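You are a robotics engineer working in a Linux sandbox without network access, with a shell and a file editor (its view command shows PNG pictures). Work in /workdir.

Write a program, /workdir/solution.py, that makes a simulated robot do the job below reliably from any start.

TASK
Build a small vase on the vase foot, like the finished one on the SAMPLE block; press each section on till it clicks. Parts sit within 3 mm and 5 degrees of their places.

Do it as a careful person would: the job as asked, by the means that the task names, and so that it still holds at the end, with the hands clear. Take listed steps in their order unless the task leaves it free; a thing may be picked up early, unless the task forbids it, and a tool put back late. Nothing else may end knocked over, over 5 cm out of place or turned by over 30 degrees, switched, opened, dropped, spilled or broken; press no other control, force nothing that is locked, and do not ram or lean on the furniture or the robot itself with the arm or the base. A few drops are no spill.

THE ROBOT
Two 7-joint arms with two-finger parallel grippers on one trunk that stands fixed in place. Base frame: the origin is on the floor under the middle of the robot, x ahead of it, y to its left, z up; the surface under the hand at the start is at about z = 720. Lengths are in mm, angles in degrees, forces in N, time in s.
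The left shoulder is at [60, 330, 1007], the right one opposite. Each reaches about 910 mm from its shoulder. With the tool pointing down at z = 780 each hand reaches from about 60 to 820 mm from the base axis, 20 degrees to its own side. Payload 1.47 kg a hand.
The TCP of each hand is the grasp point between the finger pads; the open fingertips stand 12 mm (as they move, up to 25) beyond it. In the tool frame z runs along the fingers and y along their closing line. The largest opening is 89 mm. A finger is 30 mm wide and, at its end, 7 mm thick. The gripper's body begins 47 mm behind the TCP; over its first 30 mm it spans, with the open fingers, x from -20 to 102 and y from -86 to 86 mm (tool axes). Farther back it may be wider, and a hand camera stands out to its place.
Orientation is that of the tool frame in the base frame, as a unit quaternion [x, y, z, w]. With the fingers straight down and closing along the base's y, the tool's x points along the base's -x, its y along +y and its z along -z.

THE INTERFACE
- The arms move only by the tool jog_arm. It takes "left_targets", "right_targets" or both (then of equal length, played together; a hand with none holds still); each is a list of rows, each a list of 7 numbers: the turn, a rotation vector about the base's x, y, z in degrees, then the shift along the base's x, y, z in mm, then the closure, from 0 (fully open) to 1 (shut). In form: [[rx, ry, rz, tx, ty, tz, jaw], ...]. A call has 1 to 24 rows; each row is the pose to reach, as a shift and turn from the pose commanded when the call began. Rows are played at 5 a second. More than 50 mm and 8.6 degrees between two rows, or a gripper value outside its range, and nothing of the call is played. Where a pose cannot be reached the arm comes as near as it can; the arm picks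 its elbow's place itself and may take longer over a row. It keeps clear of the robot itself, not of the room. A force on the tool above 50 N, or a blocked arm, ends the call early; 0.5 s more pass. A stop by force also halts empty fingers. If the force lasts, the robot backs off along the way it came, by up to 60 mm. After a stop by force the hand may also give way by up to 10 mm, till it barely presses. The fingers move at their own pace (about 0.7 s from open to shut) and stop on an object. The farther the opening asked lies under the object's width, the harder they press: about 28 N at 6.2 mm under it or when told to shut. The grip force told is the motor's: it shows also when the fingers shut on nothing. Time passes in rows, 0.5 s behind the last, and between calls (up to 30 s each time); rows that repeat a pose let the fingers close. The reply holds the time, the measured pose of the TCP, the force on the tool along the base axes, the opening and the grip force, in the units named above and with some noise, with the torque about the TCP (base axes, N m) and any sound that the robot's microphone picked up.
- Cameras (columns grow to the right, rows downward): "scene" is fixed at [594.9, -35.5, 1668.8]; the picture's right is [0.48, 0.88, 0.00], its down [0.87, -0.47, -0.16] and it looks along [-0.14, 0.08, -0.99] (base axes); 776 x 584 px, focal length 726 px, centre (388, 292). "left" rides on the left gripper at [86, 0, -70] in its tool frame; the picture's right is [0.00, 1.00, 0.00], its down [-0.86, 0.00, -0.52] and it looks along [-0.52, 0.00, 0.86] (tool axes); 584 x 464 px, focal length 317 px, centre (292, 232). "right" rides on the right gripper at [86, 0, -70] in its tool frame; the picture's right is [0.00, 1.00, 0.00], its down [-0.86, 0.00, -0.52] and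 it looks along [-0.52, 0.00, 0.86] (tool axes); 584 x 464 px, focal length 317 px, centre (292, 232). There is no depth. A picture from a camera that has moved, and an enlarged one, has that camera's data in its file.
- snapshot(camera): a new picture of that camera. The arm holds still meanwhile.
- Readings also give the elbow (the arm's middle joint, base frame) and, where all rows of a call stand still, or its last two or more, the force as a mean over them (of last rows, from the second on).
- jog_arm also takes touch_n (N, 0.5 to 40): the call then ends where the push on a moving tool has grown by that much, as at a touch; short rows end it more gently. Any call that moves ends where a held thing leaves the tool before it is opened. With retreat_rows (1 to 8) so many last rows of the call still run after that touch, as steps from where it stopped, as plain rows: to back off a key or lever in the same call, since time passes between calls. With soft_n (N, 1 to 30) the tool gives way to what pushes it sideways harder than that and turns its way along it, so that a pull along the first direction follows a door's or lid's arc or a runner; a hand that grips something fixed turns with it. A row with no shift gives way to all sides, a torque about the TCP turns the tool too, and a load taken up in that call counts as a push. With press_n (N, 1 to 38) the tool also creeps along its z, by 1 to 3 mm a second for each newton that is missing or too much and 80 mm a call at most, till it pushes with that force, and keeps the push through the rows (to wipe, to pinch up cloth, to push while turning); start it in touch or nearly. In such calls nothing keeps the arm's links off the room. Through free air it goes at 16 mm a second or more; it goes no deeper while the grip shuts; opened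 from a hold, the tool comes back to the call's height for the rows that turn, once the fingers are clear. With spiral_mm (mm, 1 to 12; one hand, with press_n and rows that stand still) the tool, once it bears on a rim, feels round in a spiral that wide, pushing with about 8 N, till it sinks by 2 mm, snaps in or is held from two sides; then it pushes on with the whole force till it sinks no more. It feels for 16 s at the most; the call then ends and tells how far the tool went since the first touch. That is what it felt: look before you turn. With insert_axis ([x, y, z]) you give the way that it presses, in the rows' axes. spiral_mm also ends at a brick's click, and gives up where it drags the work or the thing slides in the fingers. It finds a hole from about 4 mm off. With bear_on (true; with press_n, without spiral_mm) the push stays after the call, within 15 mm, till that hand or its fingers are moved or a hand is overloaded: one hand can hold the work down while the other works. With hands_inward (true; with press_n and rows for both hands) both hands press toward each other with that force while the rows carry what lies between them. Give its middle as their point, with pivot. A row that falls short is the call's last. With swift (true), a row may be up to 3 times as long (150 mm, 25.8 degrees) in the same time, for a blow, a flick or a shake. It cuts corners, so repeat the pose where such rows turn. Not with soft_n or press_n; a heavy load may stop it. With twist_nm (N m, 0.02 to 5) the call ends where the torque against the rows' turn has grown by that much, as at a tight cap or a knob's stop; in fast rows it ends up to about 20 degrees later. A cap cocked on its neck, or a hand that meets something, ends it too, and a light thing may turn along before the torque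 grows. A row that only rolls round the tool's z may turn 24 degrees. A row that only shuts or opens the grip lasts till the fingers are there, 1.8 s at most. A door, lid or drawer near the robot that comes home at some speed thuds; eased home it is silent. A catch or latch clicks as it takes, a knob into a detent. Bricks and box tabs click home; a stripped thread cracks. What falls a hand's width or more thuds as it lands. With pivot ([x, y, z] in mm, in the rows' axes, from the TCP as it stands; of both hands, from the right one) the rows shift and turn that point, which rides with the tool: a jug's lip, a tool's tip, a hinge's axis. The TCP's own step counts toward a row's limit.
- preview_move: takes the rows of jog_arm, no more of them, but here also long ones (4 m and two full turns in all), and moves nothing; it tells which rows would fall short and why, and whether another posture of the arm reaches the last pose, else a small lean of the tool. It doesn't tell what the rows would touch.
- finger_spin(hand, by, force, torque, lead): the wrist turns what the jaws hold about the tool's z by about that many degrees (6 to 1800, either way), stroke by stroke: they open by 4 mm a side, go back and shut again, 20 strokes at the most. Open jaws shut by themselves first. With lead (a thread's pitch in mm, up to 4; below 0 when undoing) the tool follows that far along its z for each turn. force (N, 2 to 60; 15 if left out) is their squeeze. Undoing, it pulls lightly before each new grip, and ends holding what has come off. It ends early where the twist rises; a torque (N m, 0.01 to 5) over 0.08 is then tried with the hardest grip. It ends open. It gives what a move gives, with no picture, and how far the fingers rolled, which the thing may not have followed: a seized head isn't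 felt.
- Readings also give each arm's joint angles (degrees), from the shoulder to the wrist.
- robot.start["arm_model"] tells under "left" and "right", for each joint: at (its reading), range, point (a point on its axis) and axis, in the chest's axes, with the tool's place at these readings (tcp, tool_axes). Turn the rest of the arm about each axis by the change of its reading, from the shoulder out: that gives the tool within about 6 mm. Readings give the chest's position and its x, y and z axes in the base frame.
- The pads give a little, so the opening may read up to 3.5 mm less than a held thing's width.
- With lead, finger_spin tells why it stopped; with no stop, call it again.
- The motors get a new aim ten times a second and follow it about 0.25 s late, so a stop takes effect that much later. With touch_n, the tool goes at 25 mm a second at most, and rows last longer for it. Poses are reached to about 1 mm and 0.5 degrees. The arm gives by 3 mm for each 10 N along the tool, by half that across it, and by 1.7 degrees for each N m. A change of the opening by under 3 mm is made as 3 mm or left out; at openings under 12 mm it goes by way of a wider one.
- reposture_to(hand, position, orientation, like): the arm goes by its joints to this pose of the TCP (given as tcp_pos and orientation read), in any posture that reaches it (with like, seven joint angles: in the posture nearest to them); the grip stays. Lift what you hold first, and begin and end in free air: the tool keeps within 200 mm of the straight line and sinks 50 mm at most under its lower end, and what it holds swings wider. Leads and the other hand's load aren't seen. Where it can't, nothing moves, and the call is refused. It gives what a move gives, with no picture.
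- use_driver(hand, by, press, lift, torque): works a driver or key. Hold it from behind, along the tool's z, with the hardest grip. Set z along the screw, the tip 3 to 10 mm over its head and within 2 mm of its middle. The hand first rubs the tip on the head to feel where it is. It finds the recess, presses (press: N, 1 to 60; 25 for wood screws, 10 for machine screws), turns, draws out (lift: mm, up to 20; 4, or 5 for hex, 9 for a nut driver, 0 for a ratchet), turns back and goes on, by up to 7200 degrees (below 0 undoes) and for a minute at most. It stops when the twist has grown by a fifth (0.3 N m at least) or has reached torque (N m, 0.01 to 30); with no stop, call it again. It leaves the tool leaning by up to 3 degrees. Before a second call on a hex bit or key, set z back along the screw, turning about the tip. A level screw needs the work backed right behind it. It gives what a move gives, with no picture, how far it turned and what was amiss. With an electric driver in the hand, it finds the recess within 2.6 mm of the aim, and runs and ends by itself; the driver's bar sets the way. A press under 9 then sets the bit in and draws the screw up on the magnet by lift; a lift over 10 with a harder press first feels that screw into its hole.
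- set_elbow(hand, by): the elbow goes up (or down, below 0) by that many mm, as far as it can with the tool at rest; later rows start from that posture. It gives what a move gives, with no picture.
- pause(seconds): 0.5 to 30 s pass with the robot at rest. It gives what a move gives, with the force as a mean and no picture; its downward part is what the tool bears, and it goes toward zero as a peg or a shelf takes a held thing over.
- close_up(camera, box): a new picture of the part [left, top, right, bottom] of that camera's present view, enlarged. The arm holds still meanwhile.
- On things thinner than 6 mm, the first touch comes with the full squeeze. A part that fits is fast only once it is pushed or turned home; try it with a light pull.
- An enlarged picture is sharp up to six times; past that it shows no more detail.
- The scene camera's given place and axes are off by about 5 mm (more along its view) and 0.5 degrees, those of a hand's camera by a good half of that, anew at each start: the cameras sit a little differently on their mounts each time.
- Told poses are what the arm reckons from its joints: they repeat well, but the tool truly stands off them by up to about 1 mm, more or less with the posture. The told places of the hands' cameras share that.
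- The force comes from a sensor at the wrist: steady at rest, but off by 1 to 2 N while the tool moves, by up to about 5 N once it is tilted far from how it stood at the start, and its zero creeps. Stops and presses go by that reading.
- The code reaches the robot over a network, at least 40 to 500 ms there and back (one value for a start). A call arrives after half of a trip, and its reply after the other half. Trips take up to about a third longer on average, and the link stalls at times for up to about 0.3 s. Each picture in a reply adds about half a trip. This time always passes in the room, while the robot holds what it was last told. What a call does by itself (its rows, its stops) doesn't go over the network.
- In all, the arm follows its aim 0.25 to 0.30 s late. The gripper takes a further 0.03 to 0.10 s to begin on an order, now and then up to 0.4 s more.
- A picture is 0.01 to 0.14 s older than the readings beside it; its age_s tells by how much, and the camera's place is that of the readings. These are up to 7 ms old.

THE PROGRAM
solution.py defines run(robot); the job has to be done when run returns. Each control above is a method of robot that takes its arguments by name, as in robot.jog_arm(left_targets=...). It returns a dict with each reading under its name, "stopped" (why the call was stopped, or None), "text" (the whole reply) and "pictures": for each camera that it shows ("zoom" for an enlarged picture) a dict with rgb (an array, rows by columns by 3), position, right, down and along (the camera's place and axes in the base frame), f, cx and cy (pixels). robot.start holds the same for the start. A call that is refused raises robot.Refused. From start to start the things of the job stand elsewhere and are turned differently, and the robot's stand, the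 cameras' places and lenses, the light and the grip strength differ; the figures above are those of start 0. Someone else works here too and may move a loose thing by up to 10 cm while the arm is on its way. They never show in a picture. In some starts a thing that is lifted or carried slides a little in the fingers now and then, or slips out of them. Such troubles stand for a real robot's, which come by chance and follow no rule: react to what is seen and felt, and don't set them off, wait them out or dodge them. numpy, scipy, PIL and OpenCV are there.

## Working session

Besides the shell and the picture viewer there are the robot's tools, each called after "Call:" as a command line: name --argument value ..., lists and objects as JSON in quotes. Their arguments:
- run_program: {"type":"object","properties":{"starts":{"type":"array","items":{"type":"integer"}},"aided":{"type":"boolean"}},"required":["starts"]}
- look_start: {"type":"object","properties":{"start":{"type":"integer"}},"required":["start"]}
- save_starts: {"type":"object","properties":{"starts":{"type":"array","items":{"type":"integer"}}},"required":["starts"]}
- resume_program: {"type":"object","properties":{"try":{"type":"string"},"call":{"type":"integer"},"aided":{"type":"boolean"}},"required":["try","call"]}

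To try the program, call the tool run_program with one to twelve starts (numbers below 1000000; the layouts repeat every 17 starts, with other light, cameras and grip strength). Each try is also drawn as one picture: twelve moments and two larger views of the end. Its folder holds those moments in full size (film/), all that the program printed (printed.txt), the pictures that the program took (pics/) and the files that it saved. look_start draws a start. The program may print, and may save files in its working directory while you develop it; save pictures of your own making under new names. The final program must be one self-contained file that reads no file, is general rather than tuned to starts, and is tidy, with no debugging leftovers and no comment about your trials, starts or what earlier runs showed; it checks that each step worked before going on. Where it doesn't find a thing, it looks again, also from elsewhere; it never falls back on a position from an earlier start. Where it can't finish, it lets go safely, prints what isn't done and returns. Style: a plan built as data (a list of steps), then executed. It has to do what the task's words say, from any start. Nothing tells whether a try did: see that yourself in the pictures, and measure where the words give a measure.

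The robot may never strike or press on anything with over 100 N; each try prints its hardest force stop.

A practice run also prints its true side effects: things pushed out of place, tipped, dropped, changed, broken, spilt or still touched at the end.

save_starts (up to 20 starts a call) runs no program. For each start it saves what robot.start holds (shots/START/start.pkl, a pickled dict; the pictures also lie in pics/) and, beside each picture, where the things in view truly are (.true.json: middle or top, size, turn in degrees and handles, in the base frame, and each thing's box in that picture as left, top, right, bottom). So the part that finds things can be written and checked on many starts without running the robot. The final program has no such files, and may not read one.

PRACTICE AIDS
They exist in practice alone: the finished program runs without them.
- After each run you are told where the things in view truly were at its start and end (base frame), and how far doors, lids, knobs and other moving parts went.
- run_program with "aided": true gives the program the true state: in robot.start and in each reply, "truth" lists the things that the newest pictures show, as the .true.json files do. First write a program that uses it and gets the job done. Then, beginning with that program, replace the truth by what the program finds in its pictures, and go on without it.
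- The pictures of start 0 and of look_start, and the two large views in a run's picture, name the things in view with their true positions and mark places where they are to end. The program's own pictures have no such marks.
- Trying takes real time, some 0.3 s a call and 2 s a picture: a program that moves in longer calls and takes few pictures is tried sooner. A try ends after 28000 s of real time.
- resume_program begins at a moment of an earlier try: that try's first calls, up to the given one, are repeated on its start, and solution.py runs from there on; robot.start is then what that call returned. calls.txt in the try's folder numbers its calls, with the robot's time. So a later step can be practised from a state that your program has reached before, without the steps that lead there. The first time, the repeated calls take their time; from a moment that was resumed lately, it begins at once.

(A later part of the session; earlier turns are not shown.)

```bash
cd /workdir && cat src/70_skills.py
```

```text
# ---------------------------------------------------------------------------
# The work
# ---------------------------------------------------------------------------

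MOST_PRESS = 36.0
ATTEMPTS = 8
DETOUR_COST = 2.5
LOOK_ALIKES = (COLLAR, BEAD, THROAT)
TARGET_MERITS = {CUP: 2.0, SHOULDER: 2.0, CONE: 0.5, MOUTH: -2.0}    # for measuring a camera by

# (yaw from straight out, tilt, camera's angle off the vertical, distance)
ROUND_VIEWS = [(0, 0, 25, 200), (-90, 0, 10, 190), (-90, 0, 38, 140), (-40, 28, 0, 190), (0, 28, 12, 135),
               (40, 28, -8, 160), (90, 0, 38, 140), (90, 0, 10, 190),
               (-35, 50, -22, 190), (0, 50, -30, 150), (35, 50, -22, 190), (0, 40, -22, 230)]
# (bearing from the shoulder toward the robot's middle, distance) of poses that overlook the table
LOOKOUTS = [(-35, 420), (5, 420), (45, 420), (-10, 620), (25, 620)]
# (toward the camera, sideways): where to try a section on its spigot, from where it seems to be
ENTRY_OFFSETS = [(0, 0), (0, 0), (0.6, 0), (-0.6, 0), (0, 0.6), (0, -0.6), (1.2, 0), (-1.2, 0)]


class Builder:
    def __init__(self, robot):
        self.arms = {side: Arm(robot, side) for side in SIDES}
        self.bench = Bench(robot)
        self.rng = np.random.default_rng(0)

    def heard(self):
        """(clicks, pops) of joints since the last section went home."""
        return np.sum([(arm.clicks, arm.pops) for arm in self.arms.values()], 0)

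    def handicaps(self):
        """What speaks against each hand: its camera may still have to be measured, or it keeps failing."""
        return {side: 1.5 * (not arm.camera.calibrated) + arm.setbacks ** 2 for side, arm in self.arms.items()}

    # --- getting about ---

    def travel(self, arm, goal):
        """Takes the hand, and what it holds, to a pose through free air."""
        for other in self.arms.values():
            if other is not arm:
                self.park(other)
        self.follow_route(arm, goal)

    def follow_route(self, arm, goal):
        route = find_route(arm.side, arm.pose, goal, arm.spheres, self.bench.obstacles(), bool(arm.held), self.rng)
        if route is None:
            raise Trouble(f"the {arm.side} hand has no clear way")
        self.go(arm, route, 25.0 if arm.held else 45.0)

    def go(self, arm, waypoints, step=20.0, **options):
        if not arm.move(waypoints, step, **options):
            raise Trouble(f"the {arm.side} hand stopped short: {arm.reply['stopped'] or 'out of reach'}")

    def park(self, arm):
        if arm.parked:
            return
        if self.bench.clutter is None:
            arm.nudge(UP * max(1100 - arm.position[2], 0), 40.0)
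        else:
            self.follow_route(arm, parking_pose(arm.side))
        if self.bench.clutter is None or np.abs(arm.reading("joint angles")[[2, 4, 6]]).max() > 25:
            if not arm.reposture(parking_pose(arm.side)):
                self.go(arm, parking_pose(arm.side))
        arm.parked = True

    def park_both(self):
        for arm in self.arms.values():
            self.park(arm)

    # --- looking ---

    def look_over(self, wanted=None):
        """Surveys the bench with both hands out of the way, and seeks what that does not show with their cameras."""
        bench = self.bench
        self.park_both()
        missing = bench.survey(wanted)
        log("survey", [s.name for s in missing], {s.name: (p.middle.round(), round(p.lean)) for s, p in bench.loose.items()}, bench.stack and bench.stack.base)
        if bench.doubted(wanted) and (missing or apart(bench.loose[wanted].middle, bench.stack.base) < 10):
            if self.lies_on_vase(wanted):
                return
        for shape in missing:
            known = bench.loose.get(shape) if shape in SECTIONS else bench.stack
            last = known or (bench.doubted(shape) or [None])[-1]
            if not any(bench.look_for(shape, camera) for camera in self.lookouts(last)) and not known:
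                raise Trouble(f"the {shape.name} is nowhere to be seen")
        if not bench.sample and not bench.errors:
            any(bench.look_for_sample(camera) for camera in self.lookouts(None))

    def lookouts(self, last_seen):
        """Takes the hands' cameras, one after the other, to poses that overlook the table, the nearest first."""
        place = last_seen.middle if last_seen else self.bench.scene.foreseen(UP).eye
        poses = [(side, np.array([*(shoulder_of(side) + distance * heading(-way * bearing))[:2], 1080, -way * bearing, 25]))
                 for side, way in SIDES.items() for bearing, distance in LOOKOUTS]
        for side, pose in sorted(poses, key=lambda lookout: apart(lookout[1], place)):
            self.arms[side].asked_opening = MAX_OPENING
            self.travel(self.arms[side], pose)
            log("lookout", side, pose)
            yield self.arms[side].camera

    def lies_on_vase(self, shape):
        """Looks whether a section that left the fingers has come down on its spigot, and if so counts it as put on."""
        bench = self.bench
        bench.set_built(bench.built + 1)
        try:
            arm, pose_over = self.plan_press()
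            self.travel(arm, self.viewpoints(arm, pose_over(bench.stack), head_of(bench.stack))[0])
            self.sight(arm, head_of(bench.stack), 4, PLAIN_TO_SEE)
        except Trouble:
            bench.set_built(bench.built - 1)
            return False
        bench.loose.pop(shape, None)
        return True

    def sight(self, arm, part, reach, least=CLEAR_ENOUGH):
        """Finds a part in a close-up of the hand's camera, within `reach` of where it should be: (view, part).

        With a wide reach it also tries other heights, for a camera or a part whose height is unsure.
        """
        head, wide = head_of(part), reach > 10
        view = arm.camera.close_up(head.middle, 2.6 * head.shape.radius + 2 * reach + 24)
        alone, propped = wide and head.base[2] < TABLE_Z + 20, part.shape in self.bench.loose and not is_resting(part)
        turns = [0] if abs(part.axis[2]) > 0.98 else [-8, -4, 0, 4, 8]
        rises = range(-27, 10, 3) if propped and wide else [0] if arm.camera.calibrated else range(-9, 10, 3)

        def fit(guess):
            guesses = [view.levelled(guess, guess.middle[2] + rise).moved(0, UP * turn) for rise in rises for turn in turns]
            found = best_of(match(view, guess, reach, alone) for guess in guesses)[1]
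            found = refine([view], [found], np.array([3, 3, 3, 3 * propped, 3 * propped, 5.0]))
            return clarity(view, found), found

        sure, found = fit(part)
        rivals = [fit(Part(shape, found.base, found.axis))[0] for shape in LOOK_ALIKES
                  if alone and part.shape in LOOK_ALIKES and shape is not part.shape and shape in SECTIONS[self.bench.built:]]
        log("sight", head.shape.name, found.base, found.base - part.base, sure, np.array(rivals), view=view, part=found)
        if sure < max([least, *rivals]):
            self.bench.doubt(part)
            raise Trouble(f"the {part.shape.name} is not where it seemed to be")
        return view, found

    def viewpoints(self, arm, near, part):
        """Poses beside `near` from which the camera sees a part whole and from well above, the best first."""
        poses = np.array([shifted(near, way * aside + UP * rise) for way in heading(near[3] + np.arange(0.0, 360, 45))
                          for aside in (15, 35, 60, 110) for rise in (10, 40)])
        obstacles = self.bench.obstacles()
        poses[:, 2] += np.maximum(TRAVEL_HEIGHT - obstacles.check(arm.side, poses, arm.spheres)[2], 0)
        costs = obstacles.cost(arm.side, poses, arm.spheres)
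        ring = heading(np.arange(0.0, 360, 30))
        marks = np.vstack([part.top + ring * 5, part.top + ring * (part.shape.radius + 6), part.middle + ring * part.shape.radius])
        for k in np.nonzero(np.isfinite(costs))[0]:
            view = arm.camera.view_from(arm.camera.lens, poses[k, :3], tool_axes(poses[k]), part.middle)
            shown = (np.abs(view.project(marks) - view.size / 2) < view.size / 2).all(1)
            for screen in view.screens:
                shown &= ~screen.hides(marks, view.eye)
            costs[k] += (12 * (1 - shown.mean()) + angle_between(unit(view.eye - part.top), UP) / 12
                         + abs(np.linalg.norm(poses[k, :3] - near[:3]) - 55) / 40)
        if not np.isfinite(costs.min()):
            raise Trouble(f"the {arm.side} camera cannot get a view of the {part.shape.name}")
        return poses[np.argsort(costs)[:np.isfinite(costs).sum()]]

    def approach(self, arm, part, pose_over):
        """Brings the hand to `pose_over(part)`, measuring the part on the way and from there.

        Gives its uppermost section: the last view tells in which direction that lies, both views how far.
        Each time that the part has been missed, another viewpoint is taken.
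        """
        viewpoints = self.viewpoints(arm, pose_over(part), head_of(part))
        self.travel(arm, viewpoints[2 * len(self.bench.doubted(part.shape)) % min(len(viewpoints), 9)])
        if arm.held:
            self.check_load(arm)
        first_view, first = self.sight(arm, part, 14)
        propped = not is_resting(part)
        part = first if propped else first_view.levelled(first, part.middle[2])
        self.bench.note(part)
        self.travel(arm, pose_over(part))
        if arm.held:
            self.check_load(arm)
        view, second = self.sight(arm, part, 2.5, 0.6 * CLEAR_ENOUGH)
        tilt = 3.0 if propped or not is_upright(part) else 0.2 if part.shape.height > 60 else 0.0
        slack = np.array([2, 2, 3.0 if propped else 0.3 if arm.pose[4] > 60 else 1.0, tilt, tilt, 3])
        both = head_of(refine([first_view, view], [first, second], slack, (0.5, 0.4), start=part))
        sightline = unit(both.middle - view.eye)
        head = both.moved(view.cast(view.project(head_of(second).middle), both.middle, sightline) - both.middle)
        head = refine([view], [head], np.array([1, 1, 0, 0, 0, 0]), (0.5, 0.4), frame_about(sightline))
        log("both", head.top, head.top - both.top, head.axis, clarity(first_view, head), clarity(view, head), truth=head.shape.name)
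        return head

    def poses_around(self, arm, point):
        """Poses in easy reach from which the open hand's camera sees a point from different sides."""
        yaw, tilt, slant, distance = np.array(ROUND_VIEWS, float).T
        yaw += azimuth(point - shoulder_of(arm.side))
        eyes = point + distance[:, None] * (heading(yaw) * np.sin(np.radians(slant))[:, None]
                                            + UP * np.cos(np.radians(slant))[:, None])
        poses = np.column_stack([eyes, yaw, tilt])
        poses = shifted(poses, -tool_axes(poses) @ arm.camera.place)
        strain, gap, height = self.bench.obstacles().check(arm.side, poses, hand_spheres(MAX_OPENING))
        return poses[(strain < 0.85) & (gap > 8) & (height > 35)][:8]

    def calibrate(self, arm):
        """Measures how the hand's camera sits on its mount, by looking at one upright part from several sides."""
        arm.set_opening(MAX_OPENING)
        upright = [part for part in (*self.bench.loose.values(), self.bench.stack) if is_upright(part) and is_resting(part)]
        part = max(upright, key=lambda part: len(self.poses_around(arm, part.top)) + TARGET_MERITS.get(part.shape, 0)
                   + (1 + arm.setbacks) * self.rng.random())
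        height, sightings = part.base[2], []
        for k in range(len(ROUND_VIEWS)):
            poses = self.poses_around(arm, part.top)
            if k >= len(poses):
                break
            self.travel(arm, poses[k])
            view, fit = self.sight(arm, part, 13 if sightings else 26)
            part = part if sightings else view.levelled(fit, part.middle[2])
            sightings += [(view, fit)] * int(clarity(view, fit) > 1.2 * CLEAR_ENOUGH)
        while len(sightings) >= 3:
            mount, part = fit_mount(*zip(*sightings), height)
            misses = [np.linalg.norm(view.remounted(mount).project(part.top) - view.project(fit.top)) / view.scale
                      for view, fit in sightings]
            log("mount", mount, part.base, np.array(misses), truth=part.shape.name)
            if max(misses) < 1.1:
                arm.camera.mount, arm.camera.calibrated = mount, True
                return self.bench.note(part)
            del sightings[np.argmax(misses)]
        raise Trouble(f"the {arm.side} camera has too few views of the {part.shape.name} that agree")

    def check_load(self, arm):
        """Looks at the held part and takes note of how it lies between the fingers."""
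        load = arm.load
        view = arm.camera.close_up(load.middle, 2.6 * load.shape.radius + 36)
        view.screens.pop()
        slid = [load.moved(-UP * sag, arm.axes[:, 1] * turn) for sag in (0, 4, 8) for turn in range(-36, 37, 6)]
        fits = []
        for guesses, reach in (([load], 3), (slid, 12)):
            found = best_of(match(view, guess, reach, False, unit(view.eye - load.middle)) for guess in guesses)[1]
            found = refine([view], [found], np.array([1, 0.5, 1, 1, 2, 0]), frame=arm.axes)
            fits.append((clarity(view, found), found))
            if fits[-1][0] > 0.42:
                break
        sure, found = best_of(fits)
        held = found.seen_from(arm.position, arm.axes)
        log("load", held.base - arm.held.base, held.axis - arm.held.axis, clarity(view, load), [round(f[0], 2) for f in fits],
            arm.opening, view=view, part=found, truth=load.shape.name)
        if sure < CLEAR_ENOUGH:
            raise Trouble(f"the {load.shape.name} does not lie in the fingers as it should")
        arm.held = held

    # --- handling ---

    def pick(self, grip):
        """Takes a part off the table and lifts it."""
        arm, shape = self.arms[grip.side], grip.part.shape
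        arm.asked_opening = max(grip.opening, 50)

        def pose_over(part, gap=14.0):
            pose = grip.pose_for(part)
            x, _, z = tool_axes(pose)[2]
            lowest = pose[2] + z * finger_tip(grip.width) - abs(x) * PAD_HALF_WIDTH
            top = max(other.column()[3] for other in [part, *self.bench.neighbours(part)])
            return shifted(pose, UP * (top - lowest + gap))

        part = self.approach(arm, grip.part, pose_over)
        pose = shifted(grip.pose_for(part), UP * max(grip.part.middle[2] - part.middle[2], 0) * is_resting(grip.part))
        arm.asked_opening, arm.low = grip.opening, True
        self.go(arm, pose_over(part, 4.0), 8.0)
        for _ in range(2):
            arm.move(pose, 2.5, touch_n=5)
            if abs(arm.position[2] - pose[2]) < 0.5:
                break
        log("down", arm.position - pose[:3], arm.force, arm.reply["stopped"])
        arrived = np.linalg.norm(arm.position - pose[:3]) < 2.5
        if arrived:
            arm.set_opening(0)
            log("grip", arm.opening, grip.width, arm.position - pose[:3], arm.force, arm.reading("finger_force"))
        if not arrived or not grip.width - (2.5 if grip.style == SPIGOT else 6) < arm.opening < grip.span + 1.5:
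            self.bench.snags.append(pose)
            self.bench.doubts.append(part)
            raise Trouble(f"the fingers did not {'close on' if arrived else 'get down to'} the {shape.name}")
        held = part.moved(0, UP * grip.skew).seen_from(arm.position, arm.axes)
        arm.held, arm.grip_width, arm.taken_at = held.moved([0, -held.middle[1], 0]), arm.opening, arm.pose
        del self.bench.loose[shape]
        self.go(arm, shifted(arm.pose, UP * TRAVEL_HEIGHT), 15.0)

    def set_down(self, arm):
        """Puts the held part on the table where it will be easy to take again, or else back where it was."""
        handling = Handling(self.bench, self.handicaps(), self.bench.obstacles())
        _, pose = handling.best_release(arm.side, arm.held, arm.opening, arm.position)
        log("set down", _, pose)
        pose = arm.taken_at if pose is None else pose
        self.travel(arm, shifted(pose, UP * 30))
        if arm.nudge(-UP * 22, 4.0, touch_n=4):
            arm.nudge(-UP * 12, 0.7, touch_n=3)
        log("put", arm.position - pose[:3], arm.force, arm.reply["stopped"])
        self.bench.loose[arm.held.shape] = arm.load
        arm.set_opening(release_opening(arm.held, arm.opening))
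        self.let_go(arm)

    def let_go(self, arm):
        """Opens the fingers a little, unless they are open already, and lifts them clear."""
        if arm.asked_opening == 0:
            arm.set_opening(arm.opening + SPARE_OPENING)
        arm.held = None
        clear = shifted(arm.pose, UP * 35)
        if not arm.move(clear, 8.0):
            self.go(arm, clear, 8.0)
        arm.low = False

    def shove(self, shove):
        """Pushes a hemmed-in part along the table with the shut fingers."""
        arm = self.arms[shove.side]
        arm.set_opening(SHUT_OPENING)
        self.travel(arm, shifted(shove.start, UP * TRAVEL_HEIGHT))
        arm.low = True
        if arm.move(shove.start, 2.5, touch_n=5) or arm.position[2] < shove.start[2] + 3:
            arm.nudge((shove.end - shove.start)[:3], 2.5, touch_n=6)
        log("shoved", arm.position - shove.end[:3], arm.force, arm.reply["stopped"])
        self.let_go(arm)

    def take_up(self, shape):
        """Gets a section into a hand that can set it on the vase, putting it elsewhere first if need be.

        Gives that arm, or None if the section proves to lie on the vase already.
        """
        moves = 0
        while moves < 5:
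            self.look_over(shape)
            if shape not in self.bench.loose:
                return None
            way, direct = self.choose_way(shape, 2.0 * moves)
            arm = self.arms[way.side]
            if not arm.camera.calibrated:
                self.calibrate(arm)
                continue
            moves += 1
            if isinstance(way, Shove):
                self.shove(way)
                continue
            self.pick(way)
            if direct:
                return arm
            self.set_down(arm)
        raise Trouble(f"the {shape.name} will not lie so that a hand can set it on the vase")

    def choose_way(self, shape, impatience):
        """(a grip or a shove, whether that serves for setting the section on the vase).

        Where the section is hemmed in, the fingers have to feel their way past its loose neighbours.
        """
        bench, part = self.bench, self.bench.loose[shape]
        for passed_over in ([], bench.neighbours(part)):
            obstacles = bench.obstacles(shape, *(other.shape for other in passed_over), margin=MARGIN)
            handling = Handling(bench, self.handicaps(), obstacles)
            cost, mount = handling.best_mount(part)
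            detour, move = handling.best_move(part, cost - impatience - DETOUR_COST)
            log("choose", cost, mount and (mount.side, mount.pose), detour, move and (move.side, getattr(move, "style", "shove"), getattr(move, "pose", None), getattr(move, "start", None), getattr(move, "end", None)))
            if move or mount:
                return move or mount, not move
        bench.doubt(part)
        raise Trouble(f"no hand can get a grip on the {shape.name}")

    def slide_on(self, arm):
        """Lowers the held section until its socket is over the vase's spigot."""
        bench, shape = self.bench, arm.held.shape
        yaw = best_yaw(arm.side, arm.held, arm.opening, bench.stack.at(bench.stack.shape.seat), bench.obstacles())[1]

        def pose_over(stack, rise=12.0):
            return holding_poses(arm.held, stack.top + UP * rise, [yaw])[0]

        log("yaw", yaw, pose_over(bench.stack))
        for toward, sideways in ENTRY_OFFSETS:
            stack = self.approach(arm, bench.stack, pose_over)
            self.go(arm, shifted(pose_over(stack, 2.5), toward * heading(yaw) + sideways * heading(yaw + 90)), 8.0)
            log("over", arm.position - pose_over(stack, 2.5)[:3], arm.force, arm.reading("joint angles"))
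            arm.free_force = arm.force
            for touch in (3.5, 6.0):
                touched = not arm.nudge(-UP * 15, 0.6, touch_n=touch)
                depth = stack.top[2] - arm.load.base[2]
                log("entered", depth, arm.position - pose_over(stack, 2.5)[:3], arm.force - arm.free_force, touched, arm.reply.get("heard"))
                if not touched or not arm.grips:
                    raise Trouble(f"the {shape.name} did not come to rest on the vase")
                if depth > 3.5:
                    return
            self.go(arm, shifted(arm.pose, UP * 14), 5.0)
        raise Trouble(f"the {shape.name} did not slide onto the {head_of(bench.stack).shape.name}")

    def plan_press(self):
        """The arm that can best press on the vase's top with its fingertips, and its pose over a vase."""
        handicaps = {side: 3 * handicap + self.arms[side].parked for side, handicap in self.handicaps().items()}
        side, opening, top, yaw = best_press(self.bench, handicaps)
        self.arms[side].asked_opening = opening
        return self.arms[side], lambda stack, rise=14.0: holding_poses(top, stack.top + UP * rise, [yaw])[0]

    def touch_top(self):
        """Sets two fingertips on the top of the vase; gives that arm."""
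        arm, pose_over = self.plan_press()
        opening, arm.asked_opening = arm.asked_opening, max(arm.asked_opening, 40)
        stack = self.approach(arm, self.bench.stack, pose_over)
        arm.set_opening(opening)
        self.go(arm, pose_over(stack, 7.0), 8.0)
        arm.free_force, arm.low = arm.force, True
        touched = not arm.nudge(-UP * 14, 0.6, touch_n=3.5)
        log("touch", arm.position - pose_over(stack, 0)[:3], arm.force - arm.free_force, touched)
        if not touched:
            raise Trouble("the fingertips missed the top of the vase")
        return arm

    def press(self, arm):
        """Bears down, step by step, until the joint clicks; then eases off and lifts the hand clear.

        A joint that has clicked and popped, and then takes the full force in silence, is shut again.
        """
        arm.held = None
        start, aim = arm.position, np.zeros(3)
        for _ in range(24):
            push, (clicks, pops) = arm.force - arm.free_force, self.heard()
            log("  press", arm.position - start, push, arm.reply.get("heard"), arm.opening)
            if clicks > pops or push[2] > MOST_PRESS or start[2] - arm.position[2] > 8:
                break
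            shift = (start - arm.position) * [0.7, 0.7, 0] - (3.5 if push[2] < 11 else 2.2) * UP
            aim += shift
            arm.nudge(shift, 1.8)
        arm.nudge(-aim + UP * (arm.position[2] - start[2]), 4.0)
        log("eased", arm.position - start, arm.force - arm.free_force)
        if clicks and push[2] > MOST_PRESS:
            arm.pops -= pops
        self.let_go(arm)

    def recover(self):
        """Empties both hands gently and lifts them clear."""
        for arm in self.arms.values():
            arm.setbacks += not arm.parked
            if arm.held:
                log("recover", arm.opening, arm.position, arm.load.base)
                arm.nudge(UP * 15, 5.0)
                if arm.grips:
                    self.set_down(arm)
                else:
                    self.bench.doubt(arm.load)
            if arm.low:
                self.let_go(arm)

    # --- the steps of the plan ---

    def put_on(self, shape):
        """Sets a section on the spigot of the one before it."""
        arm = self.take_up(shape)
        if arm:
            self.slide_on(arm)
            self.bench.set_built(self.bench.built + 1)

    def press_home(self, shape):
        """Presses the uppermost section down until it clicks, and lets go.

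        The hand that brought a section by its spigot bears on its seat; otherwise two fingertips press on its top.
        """
        arm = next((arm for arm in self.arms.values() if arm.held), None)
        if arm and mounting_style(shape) == SPIGOT:
            self.press(arm)
        elif arm:
            self.let_go(arm)
            self.press(self.touch_top())
        elif np.subtract(*self.heard()) < 1:
            self.look_over()
            self.press(self.touch_top())
        if np.subtract(*self.heard()) < 1:
            raise Trouble(f"the {shape.name} did not click")
        for arm in self.arms.values():
            arm.clicks = arm.pops = arm.setbacks = 0


# ---------------------------------------------------------------------------
# The plan
# ---------------------------------------------------------------------------

@dataclass
class Step:
    title: str
    action: object
    arguments: tuple = ()


PLAN = [Step(f"{title} the {shape.name}", action, (shape,)) for shape in SECTIONS[1:]
        for title, action in (("put on", Builder.put_on), ("press home", Builder.press_home))]
WITHDRAW = Step("take the hands clear", Builder.park_both)


def carry_out(robot, builder, step):
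    """Tries a step, clearing up after each trouble; tells whether it was done."""
    for attempt in range(ATTEMPTS):
        log("=====", step.title, attempt)
        try:
            if attempt or step is WITHDRAW:
                builder.recover()
            step.action(builder, *step.arguments)
            return True
        except (Trouble, robot.Refused, ValueError, cv2.error) as trouble:
            print(f"{step.title}: {trouble}")
    return False


def run(robot):
    builder = Builder(robot)
    to_do = list(PLAN)
    while to_do and carry_out(robot, builder, to_do[0]):
        del to_do[0]
    if not carry_out(robot, builder, WITHDRAW):
        to_do.append(WITHDRAW)
    print("Not done: " + "; ".join(step.title for step in to_do) if to_do else "The vase is built; every section clicked.")
```

```bash
cd /workdir && cat src/10_head.py src/20_shapes.py src/25_motion.py
```

```text
"""Builds the small brass vase on its foot, section by section.

Lengths are in mm, angles in degrees, forces in N.  A hand pose is the array
(x, y, z, yaw, tilt): the camera side of the hand faces the azimuth `yaw`, the
fingers lean that way by `tilt`, and their closing line stays level.
"""
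from contextlib import suppress
from copy import copy
from dataclasses import dataclass, field
from functools import cache, cached_property

import cv2
import numpy as np
from scipy import ndimage
from scipy.optimize import least_squares
from scipy.sparse import csr_matrix
from scipy.sparse.csgraph import dijkstra
from scipy.spatial import ConvexHull
from scipy.spatial.transform import Rotation

TABLE_Z = 720.0
UP = np.array([0.0, 0.0, 1.0])


class Trouble(Exception):
    """A step did not work out; the message says what was seen or felt."""


def unit(v):
    return v / np.maximum(np.linalg.norm(v, axis=-1, keepdims=True), 1e-9)


def wrap(angle):
    return (angle + 180.0) % 360.0 - 180.0


def heading(yaw):
    """Level unit vector(s) at an azimuth."""
    a = np.radians(yaw)
    return np.stack([np.cos(a), np.sin(a), np.zeros_like(a)], -1)


def azimuth(v):
    return np.degrees(np.arctan2(v[..., 1], v[..., 0]))


def angle_between(a, b):
    return np.degrees(np.arccos(np.clip(np.sum(a * b, -1), -1.0, 1.0)))


def apart(one, other):
    """The level distance between two points."""
    return np.linalg.norm(one[..., :2] - other[..., :2], axis=-1)


def disc(radius):
    return cv2.getStructuringElement(cv2.MORPH_ELLIPSE, (2 * round(radius) + 1,) * 2)


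def frame_about(axis):
    """A right-handed frame with that axis as its third column."""
    first = unit(np.cross(axis, UP if abs(axis[2]) < 0.9 else [0.0, 1.0, 0.0]))
    return np.stack([first, np.cross(axis, first), axis], 1)


# ---------------------------------------------------------------------------
# The parts, as solids of revolution
# ---------------------------------------------------------------------------

SPIGOT_LENGTH, JOINT_GAP = 8.0, 0.15
FLUTED, TRIM, SMOOTH, FAINT, PLAIN, SHARP = -1.0, -0.5, 0.0, 0.4, 1.0, 2.0


class Shape:
    """A turned part.

    `outer` runs up its outside and `inner` down its inside, as rows of (radius, height, look), where
    the look tells how clearly that circle shows in a picture.  A part does not rest on its trim.
    """

    def __init__(self, name, outer, inner):
        self.name = name
        rows = np.array([*outer, *inner], float)
        self.outline, self.looks = rows[:, :2], rows[:, 2]
        self.outer = self.outline[:len(outer)]
        self.outer_rows, self.inner_rows = rows[:len(outer)], rows[len(outer):]
        self.radius, self.height = self.outer.max(0)
        self.seat, self.spigot = self.height - SPIGOT_LENGTH, self.outer[-2, 0]
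        sides = np.roll(self.outline, -1, 0) - self.outline
        self.normals = unit(np.stack([sides[:, 1], -sides[:, 0]], 1))
        solid = np.zeros((int(self.height * 10) + 21, int(self.radius * 10) + 21), np.uint8)
        cv2.fillPoly(solid, [np.round(self.outline * 10 + [0, 10]).astype(np.int32)], 1)
        self.solid = cv2.erode(solid, np.ones((5, 5), np.uint8)).astype(bool)

    @cached_property
    def bearing_outline(self):
        """The section through what it can rest on, as rows of (across, along) from its centre of weight."""
        rows, columns = np.nonzero(self.solid)
        outside = self.outer[self.outer_rows[:, 2] != TRIM]
        return np.concatenate([outside, outside * [-1, 1]]) - [0.0, np.average(rows / 10 - 1, weights=columns)]

    @cached_property
    def rests(self):
        """The ways it can rest on a table, upright first: (elevation of its axis, height of its middle)."""
        hull = self.bearing_outline[ConvexHull(self.bearing_outline).vertices]
        middle, rests = (hull.min(0) + hull.max(0)) / 2, []
        for low, high in zip(hull, np.roll(hull, -1, 0)):
            side = unit(high - low)
            normal = np.array([side[1], -side[0]])
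            if normal[0] > -0.01 and low @ side < 0.5 and high @ side > -0.5:
                rests.append((np.degrees(np.arcsin(-normal[1])), (low - middle) @ normal))
        return sorted(rests, reverse=True)

    def poise(self, elevation):
        """How high its centre of weight stands when it touches the table with its axis at that elevation."""
        return (self.bearing_outline @ -heading(elevation)[:2]).max()

    def settles_to(self, elevation):
        """The rest into which it tips from that elevation."""
        way = np.sign(self.poise(elevation - 1) - self.poise(elevation + 1))
        return min(self.rests, key=lambda rest: abs(rest[0] - elevation) + 360 * ((rest[0] - elevation) * way < -1))

    def hides(self, points, eye):
        """Which points the part hides from the eye; all are in the part's frame."""
        toward, extent = unit(eye - points), np.hypot(self.radius, self.height / 2)
        first = np.maximum(np.sum((UP * self.height / 2 - points) * toward, 1, keepdims=True) - extent, 0.6)
        steps = np.linspace(0, 2 * extent, min(int(3 * extent), 200), dtype=np.float32)[:, None]
        rays = (points + toward * first)[:, None].astype(np.float32) + toward[:, None].astype(np.float32) * steps
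        rows = np.clip(rays[..., 2] * 10 + 10.5, 0, self.solid.shape[0] - 1).astype(int)
        columns = np.clip(np.hypot(rays[..., 0], rays[..., 1]) * 10 + 0.5, 0, self.solid.shape[1] - 1).astype(int)
        return self.solid[rows, columns].any(1)

    def edges(self, eye, spacing):
        """The creases and contours seen from the eye, in the part's frame: (points, tangents, weights)."""
        reach, bearing = np.hypot(eye[0], eye[1]), np.arctan2(eye[1], eye[0])
        rows = []
        for k, (r, z) in enumerate(self.outline):
            if r > 0 and self.looks[k] != FLUTED:
                turn = np.linspace(0, 2 * np.pi, int(2 * np.pi * r / spacing) + 1)[:-1]
                below, above = (n[0] * (reach * np.cos(turn - bearing) - r) + n[1] * (eye[2] - z) > 0
                                for n in (self.normals[k - 1], self.normals[k]))
                contour = (below != above) & (k < len(self.outer))
                weight = np.maximum(self.looks[k] * (below | above), PLAIN * contour)
                rows.append(np.broadcast_arrays(turn, r, z, 0.0, 1.0, 0.0, weight))
        for k, (low, high) in enumerate(zip(self.outer, self.outer[1:])):
            n = self.normals[k]
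            excess = low[0] * n[0] - n[1] * (eye[2] - low[1])
            if abs(excess) < abs(n[0] * reach) and self.looks[k + 1] != FLUTED:
                count = max(round(np.linalg.norm(high - low) / spacing), 1)
                share = (np.arange(count) + 0.5) / count
                r, z = (low + (high - low) * share[:, None]).T
                for turn in bearing + np.arccos(excess / (n[0] * reach)) * np.array([-1, 1]):
                    rows.append(np.broadcast_arrays(turn, r, z, -n[1], 0.0, n[0], PLAIN))
        turn, r, z, outward, around, upward, weights = np.concatenate(rows, 1)
        c, s = np.cos(turn), np.sin(turn)
        points = np.stack([r * c, r * s, z], 1)
        tangents = np.stack([outward * c - around * s, outward * s + around * c, upward], 1)
        seen = weights > 0
        seen[seen] = ~self.hides(points[seen], eye)
        return points[seen], tangents[seen], weights[seen]


def section(name, body, spigot, inside):
    """A part whose body ends in a flat seat and a chamfered spigot of that radius."""
    seat = body[-1][1]
    top = seat + SPIGOT_LENGTH
    return Shape(name, body + [(spigot, seat, FAINT), (spigot, top - 1.25, FAINT), (spigot - 0.8, top, PLAIN)],
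                 [(inside[0][0], top, SHARP)] + inside)


FOOT = section("vase foot",
               [(28.4, 0, PLAIN), (28.8, 5.2, FAINT), (27.1, 7.1, FAINT), (24.3, 10.4, SMOOTH), (18.6, 25.8, PLAIN)],
               15.85, [(13.74, 24.2, FAINT), (0, 24.2, SMOOTH), (0, 0, SMOOTH)])
CUP = section("lower belly cup",
              [(18.55, 0, PLAIN), (18.9, 5.9, SMOOTH), (22.2, 11, SMOOTH), (27.75, 23.05, PLAIN)],
              25.0, [(22.95, 16.8, PLAIN), (16.1, 8.6, PLAIN), (16.1, 0, PLAIN)])
BELLY = section("belly ring",
                [(27.75, 0, PLAIN), (29.35, 8.3, SMOOTH), (29.4, 15.7, SMOOTH), (28.85, 23.7, PLAIN)],
                23.65, [(21.6, 14, SMOOTH), (25.35, 8.7, SMOOTH), (25.35, 0, PLAIN)])
SHOULDER = section("shoulder ring",
                   [(28.75, 0, PLAIN), (25.4, 10.4, SMOOTH), (20.55, 23.85, PLAIN)],
                   14.97, [(12.92, 22, PLAIN), (24.2, 8.7, FAINT), (24.2, 0, PLAIN)])
CONE = section("neck cone",
               [(20.5, 0, PLAIN), (15.5, 16, SMOOTH), (11.87, 32.6, PLAIN)],
               7.57, [(5.5, 18.5, SMOOTH), (15.3, 8.7, FAINT), (15.3, 0, PLAIN)])
COLLAR = section("neck collar",
                 [(11.93, 0, PLAIN), (10.1, 13.2, SMOOTH), (11.5, 14.1, TRIM), (11.65, 15.9, TRIM),
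                  (11.13, 16.8, TRIM), (9.83, 17.55, PLAIN)],
                 7.24, [(5.1, 11.3, SMOOTH), (7.85, 8.7, FAINT), (7.85, 0, PLAIN)])
BEAD = section("neck bead",
               [(9.75, 0, PLAIN), (10.3, 1.4, TRIM), (11.75, 4.7, TRIM), (12.6, 8.7, SMOOTH),
                (11.7, 13.7, SMOOTH), (10.3, 16.5, SMOOTH), (9.55, 17.75, PLAIN)],
               6.8, [(4.75, 12, SMOOTH), (7.55, 8.7, FAINT), (7.55, 0, PLAIN)])
THROAT = section("throat tube",
                 [(9.1, 0, PLAIN), (10.35, 1.1, TRIM), (10.6, 2.05, TRIM), (10.2, 2.7, TRIM),
                  (8.8, 3.4, FAINT), (9.27, 13, SMOOTH), (10.8, 22.65, PLAIN)],
                 8.15, [(6.25, 9.5, SMOOTH), (7.1, 8.7, SMOOTH), (7.1, 0, PLAIN)])
MOUTH = Shape("fluted mouth",
              [(10.76, 0, PLAIN), (12.25, 8, SMOOTH), (14.8, 16, SMOOTH), (19, 22, FLUTED), (25, 27, FLUTED)],
              [(19, 23, FLUTED), (14.2, 16.5, FLUTED), (11.86, 11.45, SHARP), (8.45, 8.8, SHARP), (8.7, 0, PLAIN)])
SECTIONS = [FOOT, CUP, BELLY, SHOULDER, CONE, COLLAR, BEAD, THROAT, MOUTH]
LEVELS = np.cumsum([0.0] + [shape.seat + JOINT_GAP for shape in SECTIONS[:-1]])


@cache
def vase(count):
    """The shape of the first sections, pressed together."""
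    top = count - 1
    outer = [SECTIONS[k].outer_rows[:None if k == top else -3] + [0, LEVELS[k], 0] for k in range(count)]
    inner = [SECTIONS[k].inner_rows[:-1 if k else None] * [1, 1, k == top] + [0, LEVELS[k], 0] for k in range(count)]
    return Shape("vase", np.concatenate(outer), np.concatenate(inner[::-1]))


@dataclass
class Part:
    """A shape somewhere: `base` is the middle of its underside and `axis` points to its top."""
    shape: Shape
    base: np.ndarray
    axis: np.ndarray = field(default_factory=UP.copy)

    @property
    def frame(self):
        return frame_about(self.axis)

    @property
    def middle(self):
        return self.at(self.shape.height / 2)

    @property
    def top(self):
        return self.at(self.shape.height)

    @property
    def lean(self):
        return float(angle_between(self.axis, UP))

    def at(self, height):
        return self.base + self.axis * height

    def moved(self, shift, turn=(0.0, 0.0, 0.0)):
        """The part shifted, and turned about its middle by a rotation vector."""
        axis = Rotation.from_rotvec(turn, degrees=True).apply(self.axis)
        return Part(self.shape, self.middle + shift - axis * self.shape.height / 2, axis)

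    def skin(self):
        """Points all over the outside."""
        r, z = self.shape.outer.T[..., None, None]
        return (self.base + (r * heading(np.arange(0.0, 360, 15)) + z * UP) @ self.frame.T).reshape(-1, 3)

    def seen_from(self, position, axes):
        """The part in the frame of a tool; `carried_to` is the way back."""
        return Part(self.shape, (self.base - position) @ axes, self.axis @ axes)

    def carried_to(self, position, axes):
        return Part(self.shape, position + axes @ self.base, axes @ self.axis)

    def column(self, margin=0.0):
        """The upright cylinder around it: (x, y, radius, top)."""
        skin = self.skin()
        return [*self.middle[:2], np.linalg.norm((skin - self.middle)[:, :2], axis=1).max() + margin, skin[:, 2].max()]

    def hides(self, points, eye):
        return self.shape.hides((points - self.base) @ self.frame, (eye - self.base) @ self.frame)


def head_of(part):
    """The uppermost section of a part, which may be a stack of them."""
    count = next((k for k in range(1, len(SECTIONS) + 1) if part.shape is vase(k)), 0)
    return Part(SECTIONS[count - 1], part.at(LEVELS[count - 1]), part.axis) if count else part


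def resting(shape, place, rest, direction=0.0):
    """A part on the table with its middle over `place` and, unless upright, its top toward that azimuth."""
    elevation, height = rest
    axis = heading(direction) * np.cos(np.radians(elevation)) + UP * np.sin(np.radians(elevation))
    return Part(shape, np.array([*place[:2], TABLE_Z + height]) - axis * shape.height / 2, axis)


def is_upright(part):
    return part.lean < 10


def is_resting(part):
    """Whether a part lies on the table as it does when left alone, and not on or against something."""
    return any(abs(90 - part.lean - elevation) < 6 and abs(part.middle[2] - TABLE_Z - height) < 2
               for elevation, height in part.shape.rests)


# ---------------------------------------------------------------------------
# Reach, clearance and routes
# ---------------------------------------------------------------------------

SIDES = {"left": 1.0, "right": -1.0}
MAX_OPENING = 88.9
PAD_HALF_WIDTH = 16.0
UPPER_ARM, FOREARM, FOREARM_CRANK = 297.7, 351.2, np.radians(12.75)
WRIST_OFFSET, TOOL_LENGTH = 76.0, 246.8
CLUTTER_TOP, TRAVEL_HEIGHT = TABLE_Z + 32.0, 52.0
MAP_CORNER, MAP_CELL, MAP_CELLS = np.array([-200.0, -900.0]), 3.0, (500, 600)


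def shoulder_of(side):
    return np.array([60.0, 330.0 * SIDES[side], 1007.0])


def parking_pose(side):
    return np.array([120.0, 640.0 * SIDES[side], 1100.0, 79.0 * SIDES[side], 0.0])


def tool_axes(poses):
    """The tool's x, y and z as the columns of one matrix per pose."""
    out = heading(poses[..., 3])
    tilt = np.radians(poses[..., 4])[..., None]
    x = out * np.cos(tilt) + UP * np.sin(tilt)
    z = out * np.sin(tilt) - UP * np.cos(tilt)
    return np.stack([x, np.cross(z, x), z], -1)


def shifted(poses, by):
    out = np.array(poses, float)
    out[..., :3] += by
    return out


def finger_tip(opening):
    """How far the fingertips stand beyond the TCP; the linkage swings them out as they close."""
    return np.sqrt(55.0 ** 2 - (opening / 2 - 9.0) ** 2) - 29.74


def posture(side, poses):
    """The elbow-up posture at each pose: (strain, points along the links).

    The strain is 0 for an easy pose and passes 1 where a joint nears a limit, the wrist would flip or the
    hand would meet the robot.
    """
    shoulder, axes = shoulder_of(side), tool_axes(poses)
    x, z = axes[..., 0], axes[..., 2]
    back = poses[:, :3] - TOOL_LENGTH * z
    outward = heading(azimuth(poses[:, :3] - shoulder))
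    offset = unit(np.cross(z, np.cross(UP, outward)))
    for _ in range(6):
        wrist = back - WRIST_OFFSET * offset
        span = np.linalg.norm(wrist - shoulder, axis=1, keepdims=True)
        line = (wrist - shoulder) / span
        normal = unit(np.cross(UP, line))
        along = np.clip((UPPER_ARM ** 2 - FOREARM ** 2 + span ** 2) / (2 * span), -UPPER_ARM, UPPER_ARM)
        elbow = shoulder + line * along + np.cross(line, normal) * np.sqrt(UPPER_ARM ** 2 - along ** 2)
        bone = unit(wrist - elbow)
        forearm = bone * np.cos(FOREARM_CRANK) + np.cross(normal, bone) * np.sin(FOREARM_CRANK)
        offset = unit(forearm - z * np.sum(forearm * z, 1, keepdims=True))
    bend = angle_between(forearm, z)
    twist = angle_between(unit(np.cross(forearm, z)), normal)
    turn = poses[:, 3] - azimuth(outward)
    roll = np.degrees(np.arctan2(np.sum(np.cross(x, offset) * z, 1), np.sum(x * offset, 1)))
    roll = turn + wrap(roll - turn)
    beside = apart(wrist, shoulder)
    from_other = apart(np.stack([back, poses[:, :3]]), shoulder * [1, -1, 1]).min(0)
    strain = np.max([(span[:, 0] - 590) / 50, (260 - beside) / 90, (35 - bend) / 23, (bend - 120) / 30,
                     (twist - 55) / 85, (np.abs(roll) - 80) / 125, (290 - from_other) / 80, (110 - back[:, 0]) / 70,
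                     np.zeros(len(poses))], 0)
    steps = np.linspace(0, 1, 8)[None, :, None]
    links = np.concatenate([back[:, None] + (wrist - back)[:, None] * steps[:, 3::3],
                            wrist[:, None] + (elbow - wrist)[:, None] * steps], 1)
    return strain, links


def hand_spheres(opening):
    """Rows of (x, y, z, radius) in the tool frame that enclose the hand, with room to spare."""
    tip, half = finger_tip(opening), opening / 2
    knuckle = np.interp(opening, [0, 27, 58, 89], [52, 65, 77, 86])
    knuckle_z = np.interp(opening, [0, 27, 58, 89], [-39, -44, -53, -66])
    rows = []
    for s in (-1, 1):
        rows += [(x, s * (half + 3.5), tip - z, 4.5) for x in (-12.5, -6, 0, 6, 12.5) for z in (4, 12, 22, 33)]
        rows += [(x, s * (half + 9), tip - z, 6) for x in (-5, 5) for z in (14, 24, 34)]
        rows += [(0, s * (half + 10), tip - 44, 17), (0, s * (knuckle - 8), knuckle_z, 17),
                 (0, s * (half + knuckle) / 2, (tip - 44 + knuckle_z) / 2, 17)]
    rows += [(x, y, -60, 20) for x in (-8, 18) for y in (-38, -13, 13, 38)]
    rows += [(x, y, z, 32) for x in (-7, 11) for y in (-26, 0, 26) for z in (-90, -125)]
    rows += [(-43, y, z, 22) for y in (-7, 7) for z in (-92, -108)]
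    rows += [(93, 0, -81, 26), (70, 0, -98, 14), (52, 0, -110, 14)]
    rows += [(0, 0, z, 56) for z in (-165, -205, -250)]
    return np.array(rows, float)


def map_cells(points):
    cells = np.clip(np.round((points[..., :2] - MAP_CORNER) / MAP_CELL), 0, np.array(MAP_CELLS) - 1).astype(int)
    return cells[..., 0], cells[..., 1]


@dataclass
class Obstacles:
    """What a hand has to mind."""
    columns: np.ndarray    # upright cylinders, as rows of (x, y, radius, top)
    clutter: np.ndarray    # per cell of the table, the distance to low clutter
    places: np.ndarray     # where sections have stood, which is surely on the table
    snags: list            # hand poses at which a grip has failed

    @cached_property
    def off_table(self):
        """Per cell: whether it may lie beyond the table's edge."""
        known = np.zeros(MAP_CELLS, np.uint8)
        cv2.fillConvexPoly(known, cv2.convexHull(np.stack(map_cells(self.places)[::-1], 1).astype(np.int32)), 1)
        return cv2.dilate(known, disc(15 / MAP_CELL)) == 0

    @cached_property
    def hazard(self):
        """Per cell: whether a part falling there might land on something, or miss the table."""
        taken = np.zeros(MAP_CELLS, np.uint8)
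        for column in self.columns:
            cv2.circle(taken, [int(k) for k in map_cells(column)[::-1]], round((column[2] + 25) / MAP_CELL), 1, -1)
        return (taken > 0) | (self.clutter < 25) | self.off_table

    def room(self, places, tall_margin=0.0):
        """How far each place lies from the nearest thing; tall things count as that much nearer."""
        return np.min([self.clutter[map_cells(places)]] + [
            apart(places, column) - column[2] - tall_margin * (column[3] > TABLE_Z + 70) for column in self.columns], 0)

    def check(self, side, poses, spheres):
        """Per pose of a hand made of these spheres: (strain, least gap to anything, height over the table).

        The clutter is known less surely than the columns, so it narrows a gap but never quite shuts it.
        """
        strain, links = posture(side, poses)
        centres = poses[:, None, :3] + np.einsum("nij,kj->nki", tool_axes(poses), spheres[:, :3])
        centres = np.concatenate([centres, links], 1)
        radii = np.concatenate([spheres[:, 3], np.full(links.shape[1], 70.0)])

        def gap_to(aside, top):
            above = centres[..., 2] - top
            apart = np.where((aside > 0) & (above > 0), np.hypot(aside, above), np.maximum(aside, above))
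            return (apart - radii).min(1)

        gap = 5 * np.logaddexp(0, np.clip(gap_to(self.clutter[map_cells(centres)], CLUTTER_TOP), -20, 60) / 5) - 3
        for x, y, radius, top in self.columns:
            gap = np.minimum(gap, gap_to(np.hypot(centres[..., 0] - x, centres[..., 1] - y) - radius, top))
        return strain, gap, (centres[..., 2] - radii).min(1) - TABLE_Z

    def cost(self, side, poses, spheres):
        """How awkward each pose is; infinite where it is out of reach or uses up all the room to spare."""
        strain, gap, height = self.check(side, poses, spheres)
        cost = 3 * strain ** 2 + strain + (np.clip(25 - gap, 0, 25) / 12) ** 2 + np.interp(gap, [-4.5, 0, 3], [20, 5, 0])
        return np.where((strain < 1) & (gap > -4.5) & (height > -2), cost, np.inf)

    def cost_with_lift(self, side, poses, spheres, lift):
        """The cost of each pose or of the one `lift` above it, whichever is higher."""
        return self.cost(side, np.vstack([poses, shifted(poses, UP * lift)]), spheres).reshape(2, -1).max(0)


def between(start, goal, step, turn):
    """Poses from after `start` to `goal`, no more than `step` and `turn` apart."""
    change = goal - start
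    count = max(np.linalg.norm(change[:3]) / step, np.linalg.norm(change[3:]) / turn, 1)
    return start + change * np.linspace(0, 1, int(np.ceil(count)) + 1)[1:, None]


def way_points(side, start, goal, count, rng):
    """Poses scattered about the arc around the shoulder from start to goal, and above and behind both ends."""
    shoulder, ends = shoulder_of(side), np.array([start, goal])
    bearings = azimuth(ends[:, :3] - shoulder)
    polar = np.column_stack([apart(ends, shoulder), bearings, ends[:, 2], ends[:, 3] - bearings, ends[:, 4]])
    share = np.clip(rng.uniform(-0.25, 1.25, (count, 1)), 0, 1)
    share = np.where(rng.random((count, 1)) < 0.3, rng.random((count, 5)), share)
    points = polar[0] + share * (polar[1] - polar[0])
    points += rng.random((count, 1)) ** 2 * rng.normal([-50, 0, 0, 0, 0], [120, 12, 0, 50, 20], (count, 5))
    kind = rng.integers(3, size=count)
    points[:, 2] = np.where(kind, ends[:, 2].min(), points[:, 2]) + rng.exponential(np.array([25, 20, 120])[kind])
    points = np.minimum(points, [polar[:, 0].max() + 60, np.inf, 1100, np.inf, np.inf])
    places = shoulder[:2] + points[:, :1] * heading(points[:, 1])[:, :2]
    near_ends = [shifted(end, way * length) for end in ends for way in (UP, -tool_axes(end)[:, 2])
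                 for length in (15, 30, 60, 100, 160, 230)]
    return np.vstack([near_ends, np.column_stack([places, points[:, 2], points[:, 3] + points[:, 1], points[:, 4]])])


def cheapest_chain(nodes, neighbours, leg_cost, leg_is_clear):
    """The nodes along the cheapest clear way from the first to the last, going from neighbour to neighbour, or None."""
    distances = np.linalg.norm(nodes[:, None] - nodes, axis=2)
    near = (distances > 0) & (distances <= np.sort(distances, 1)[:, [min(neighbours, len(nodes) - 1)]])
    a, b = np.nonzero(near | near.T)
    graph, checked = csr_matrix((leg_cost(nodes[a], nodes[b]), (a, b)), near.shape), set()
    while True:
        previous, chain = dijkstra(graph, indices=0, return_predecessors=True)[1], [len(nodes) - 1]
        while chain[0] > 0:
            chain.insert(0, previous[chain[0]])
        legs = set(zip(chain, chain[1:])) - checked
        if chain[0] < 0 or not legs:
            return None if chain[0] < 0 else nodes[chain]
        checked |= legs
        for a, b in legs:
            if not leg_is_clear(nodes[a], nodes[b]):
                graph[a, b] = graph[b, a] = np.inf


def find_route(side, start, goal, spheres, obstacles, laden, rng):
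    """A chain of straight moves from start to goal that is in reach and clear, or None.

    A laden hand keeps low and over the bare table where it can.
    """
    ends = np.array([start, goal])
    end_strain, end_gap, end_height = obstacles.check(side, ends, spheres)

    def clear(poses):
        strain, gap, height = obstacles.check(side, poses, spheres)
        from_ends = np.linalg.norm(poses[:, None] - ends, axis=2)
        return ((strain <= max(1.0, end_strain.max() + 0.05))
                & (gap >= np.minimum(15.0, (end_gap - 1.5 + 0.1 * np.maximum(from_ends - 30, 0)).min(1)))
                & (height >= np.minimum(TRAVEL_HEIGHT - 4, (end_height - 2.5 + 0.25 * from_ends).min(1))))

    def leg_is_clear(one, other):
        return clear(between(one, other, 10, 4)).all()

    def leg_cost(one, other):
        passed = np.linspace(one, other, 9)
        risk = np.maximum(passed[..., 2] - ends[:, 2].min(), 0) / 60 + 4 * obstacles.hazard[map_cells(passed)]
        return 10 + np.linalg.norm(other - one, axis=1) + laden * apart(one, other) * risk.mean(0)

    if not (laden and apart(start, goal) > 120) and leg_is_clear(start, goal):
        return goal[None]
    for count in (300, 1000):
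        nodes = way_points(side, start, goal, 2 * count, rng)
        chain = cheapest_chain(np.vstack([start, nodes[clear(nodes)][:count], goal]), 16, leg_cost, leg_is_clear)
        if chain is not None:
            return cheapest_chain(chain, len(chain), leg_cost, leg_is_clear)[1:]
    return None
```

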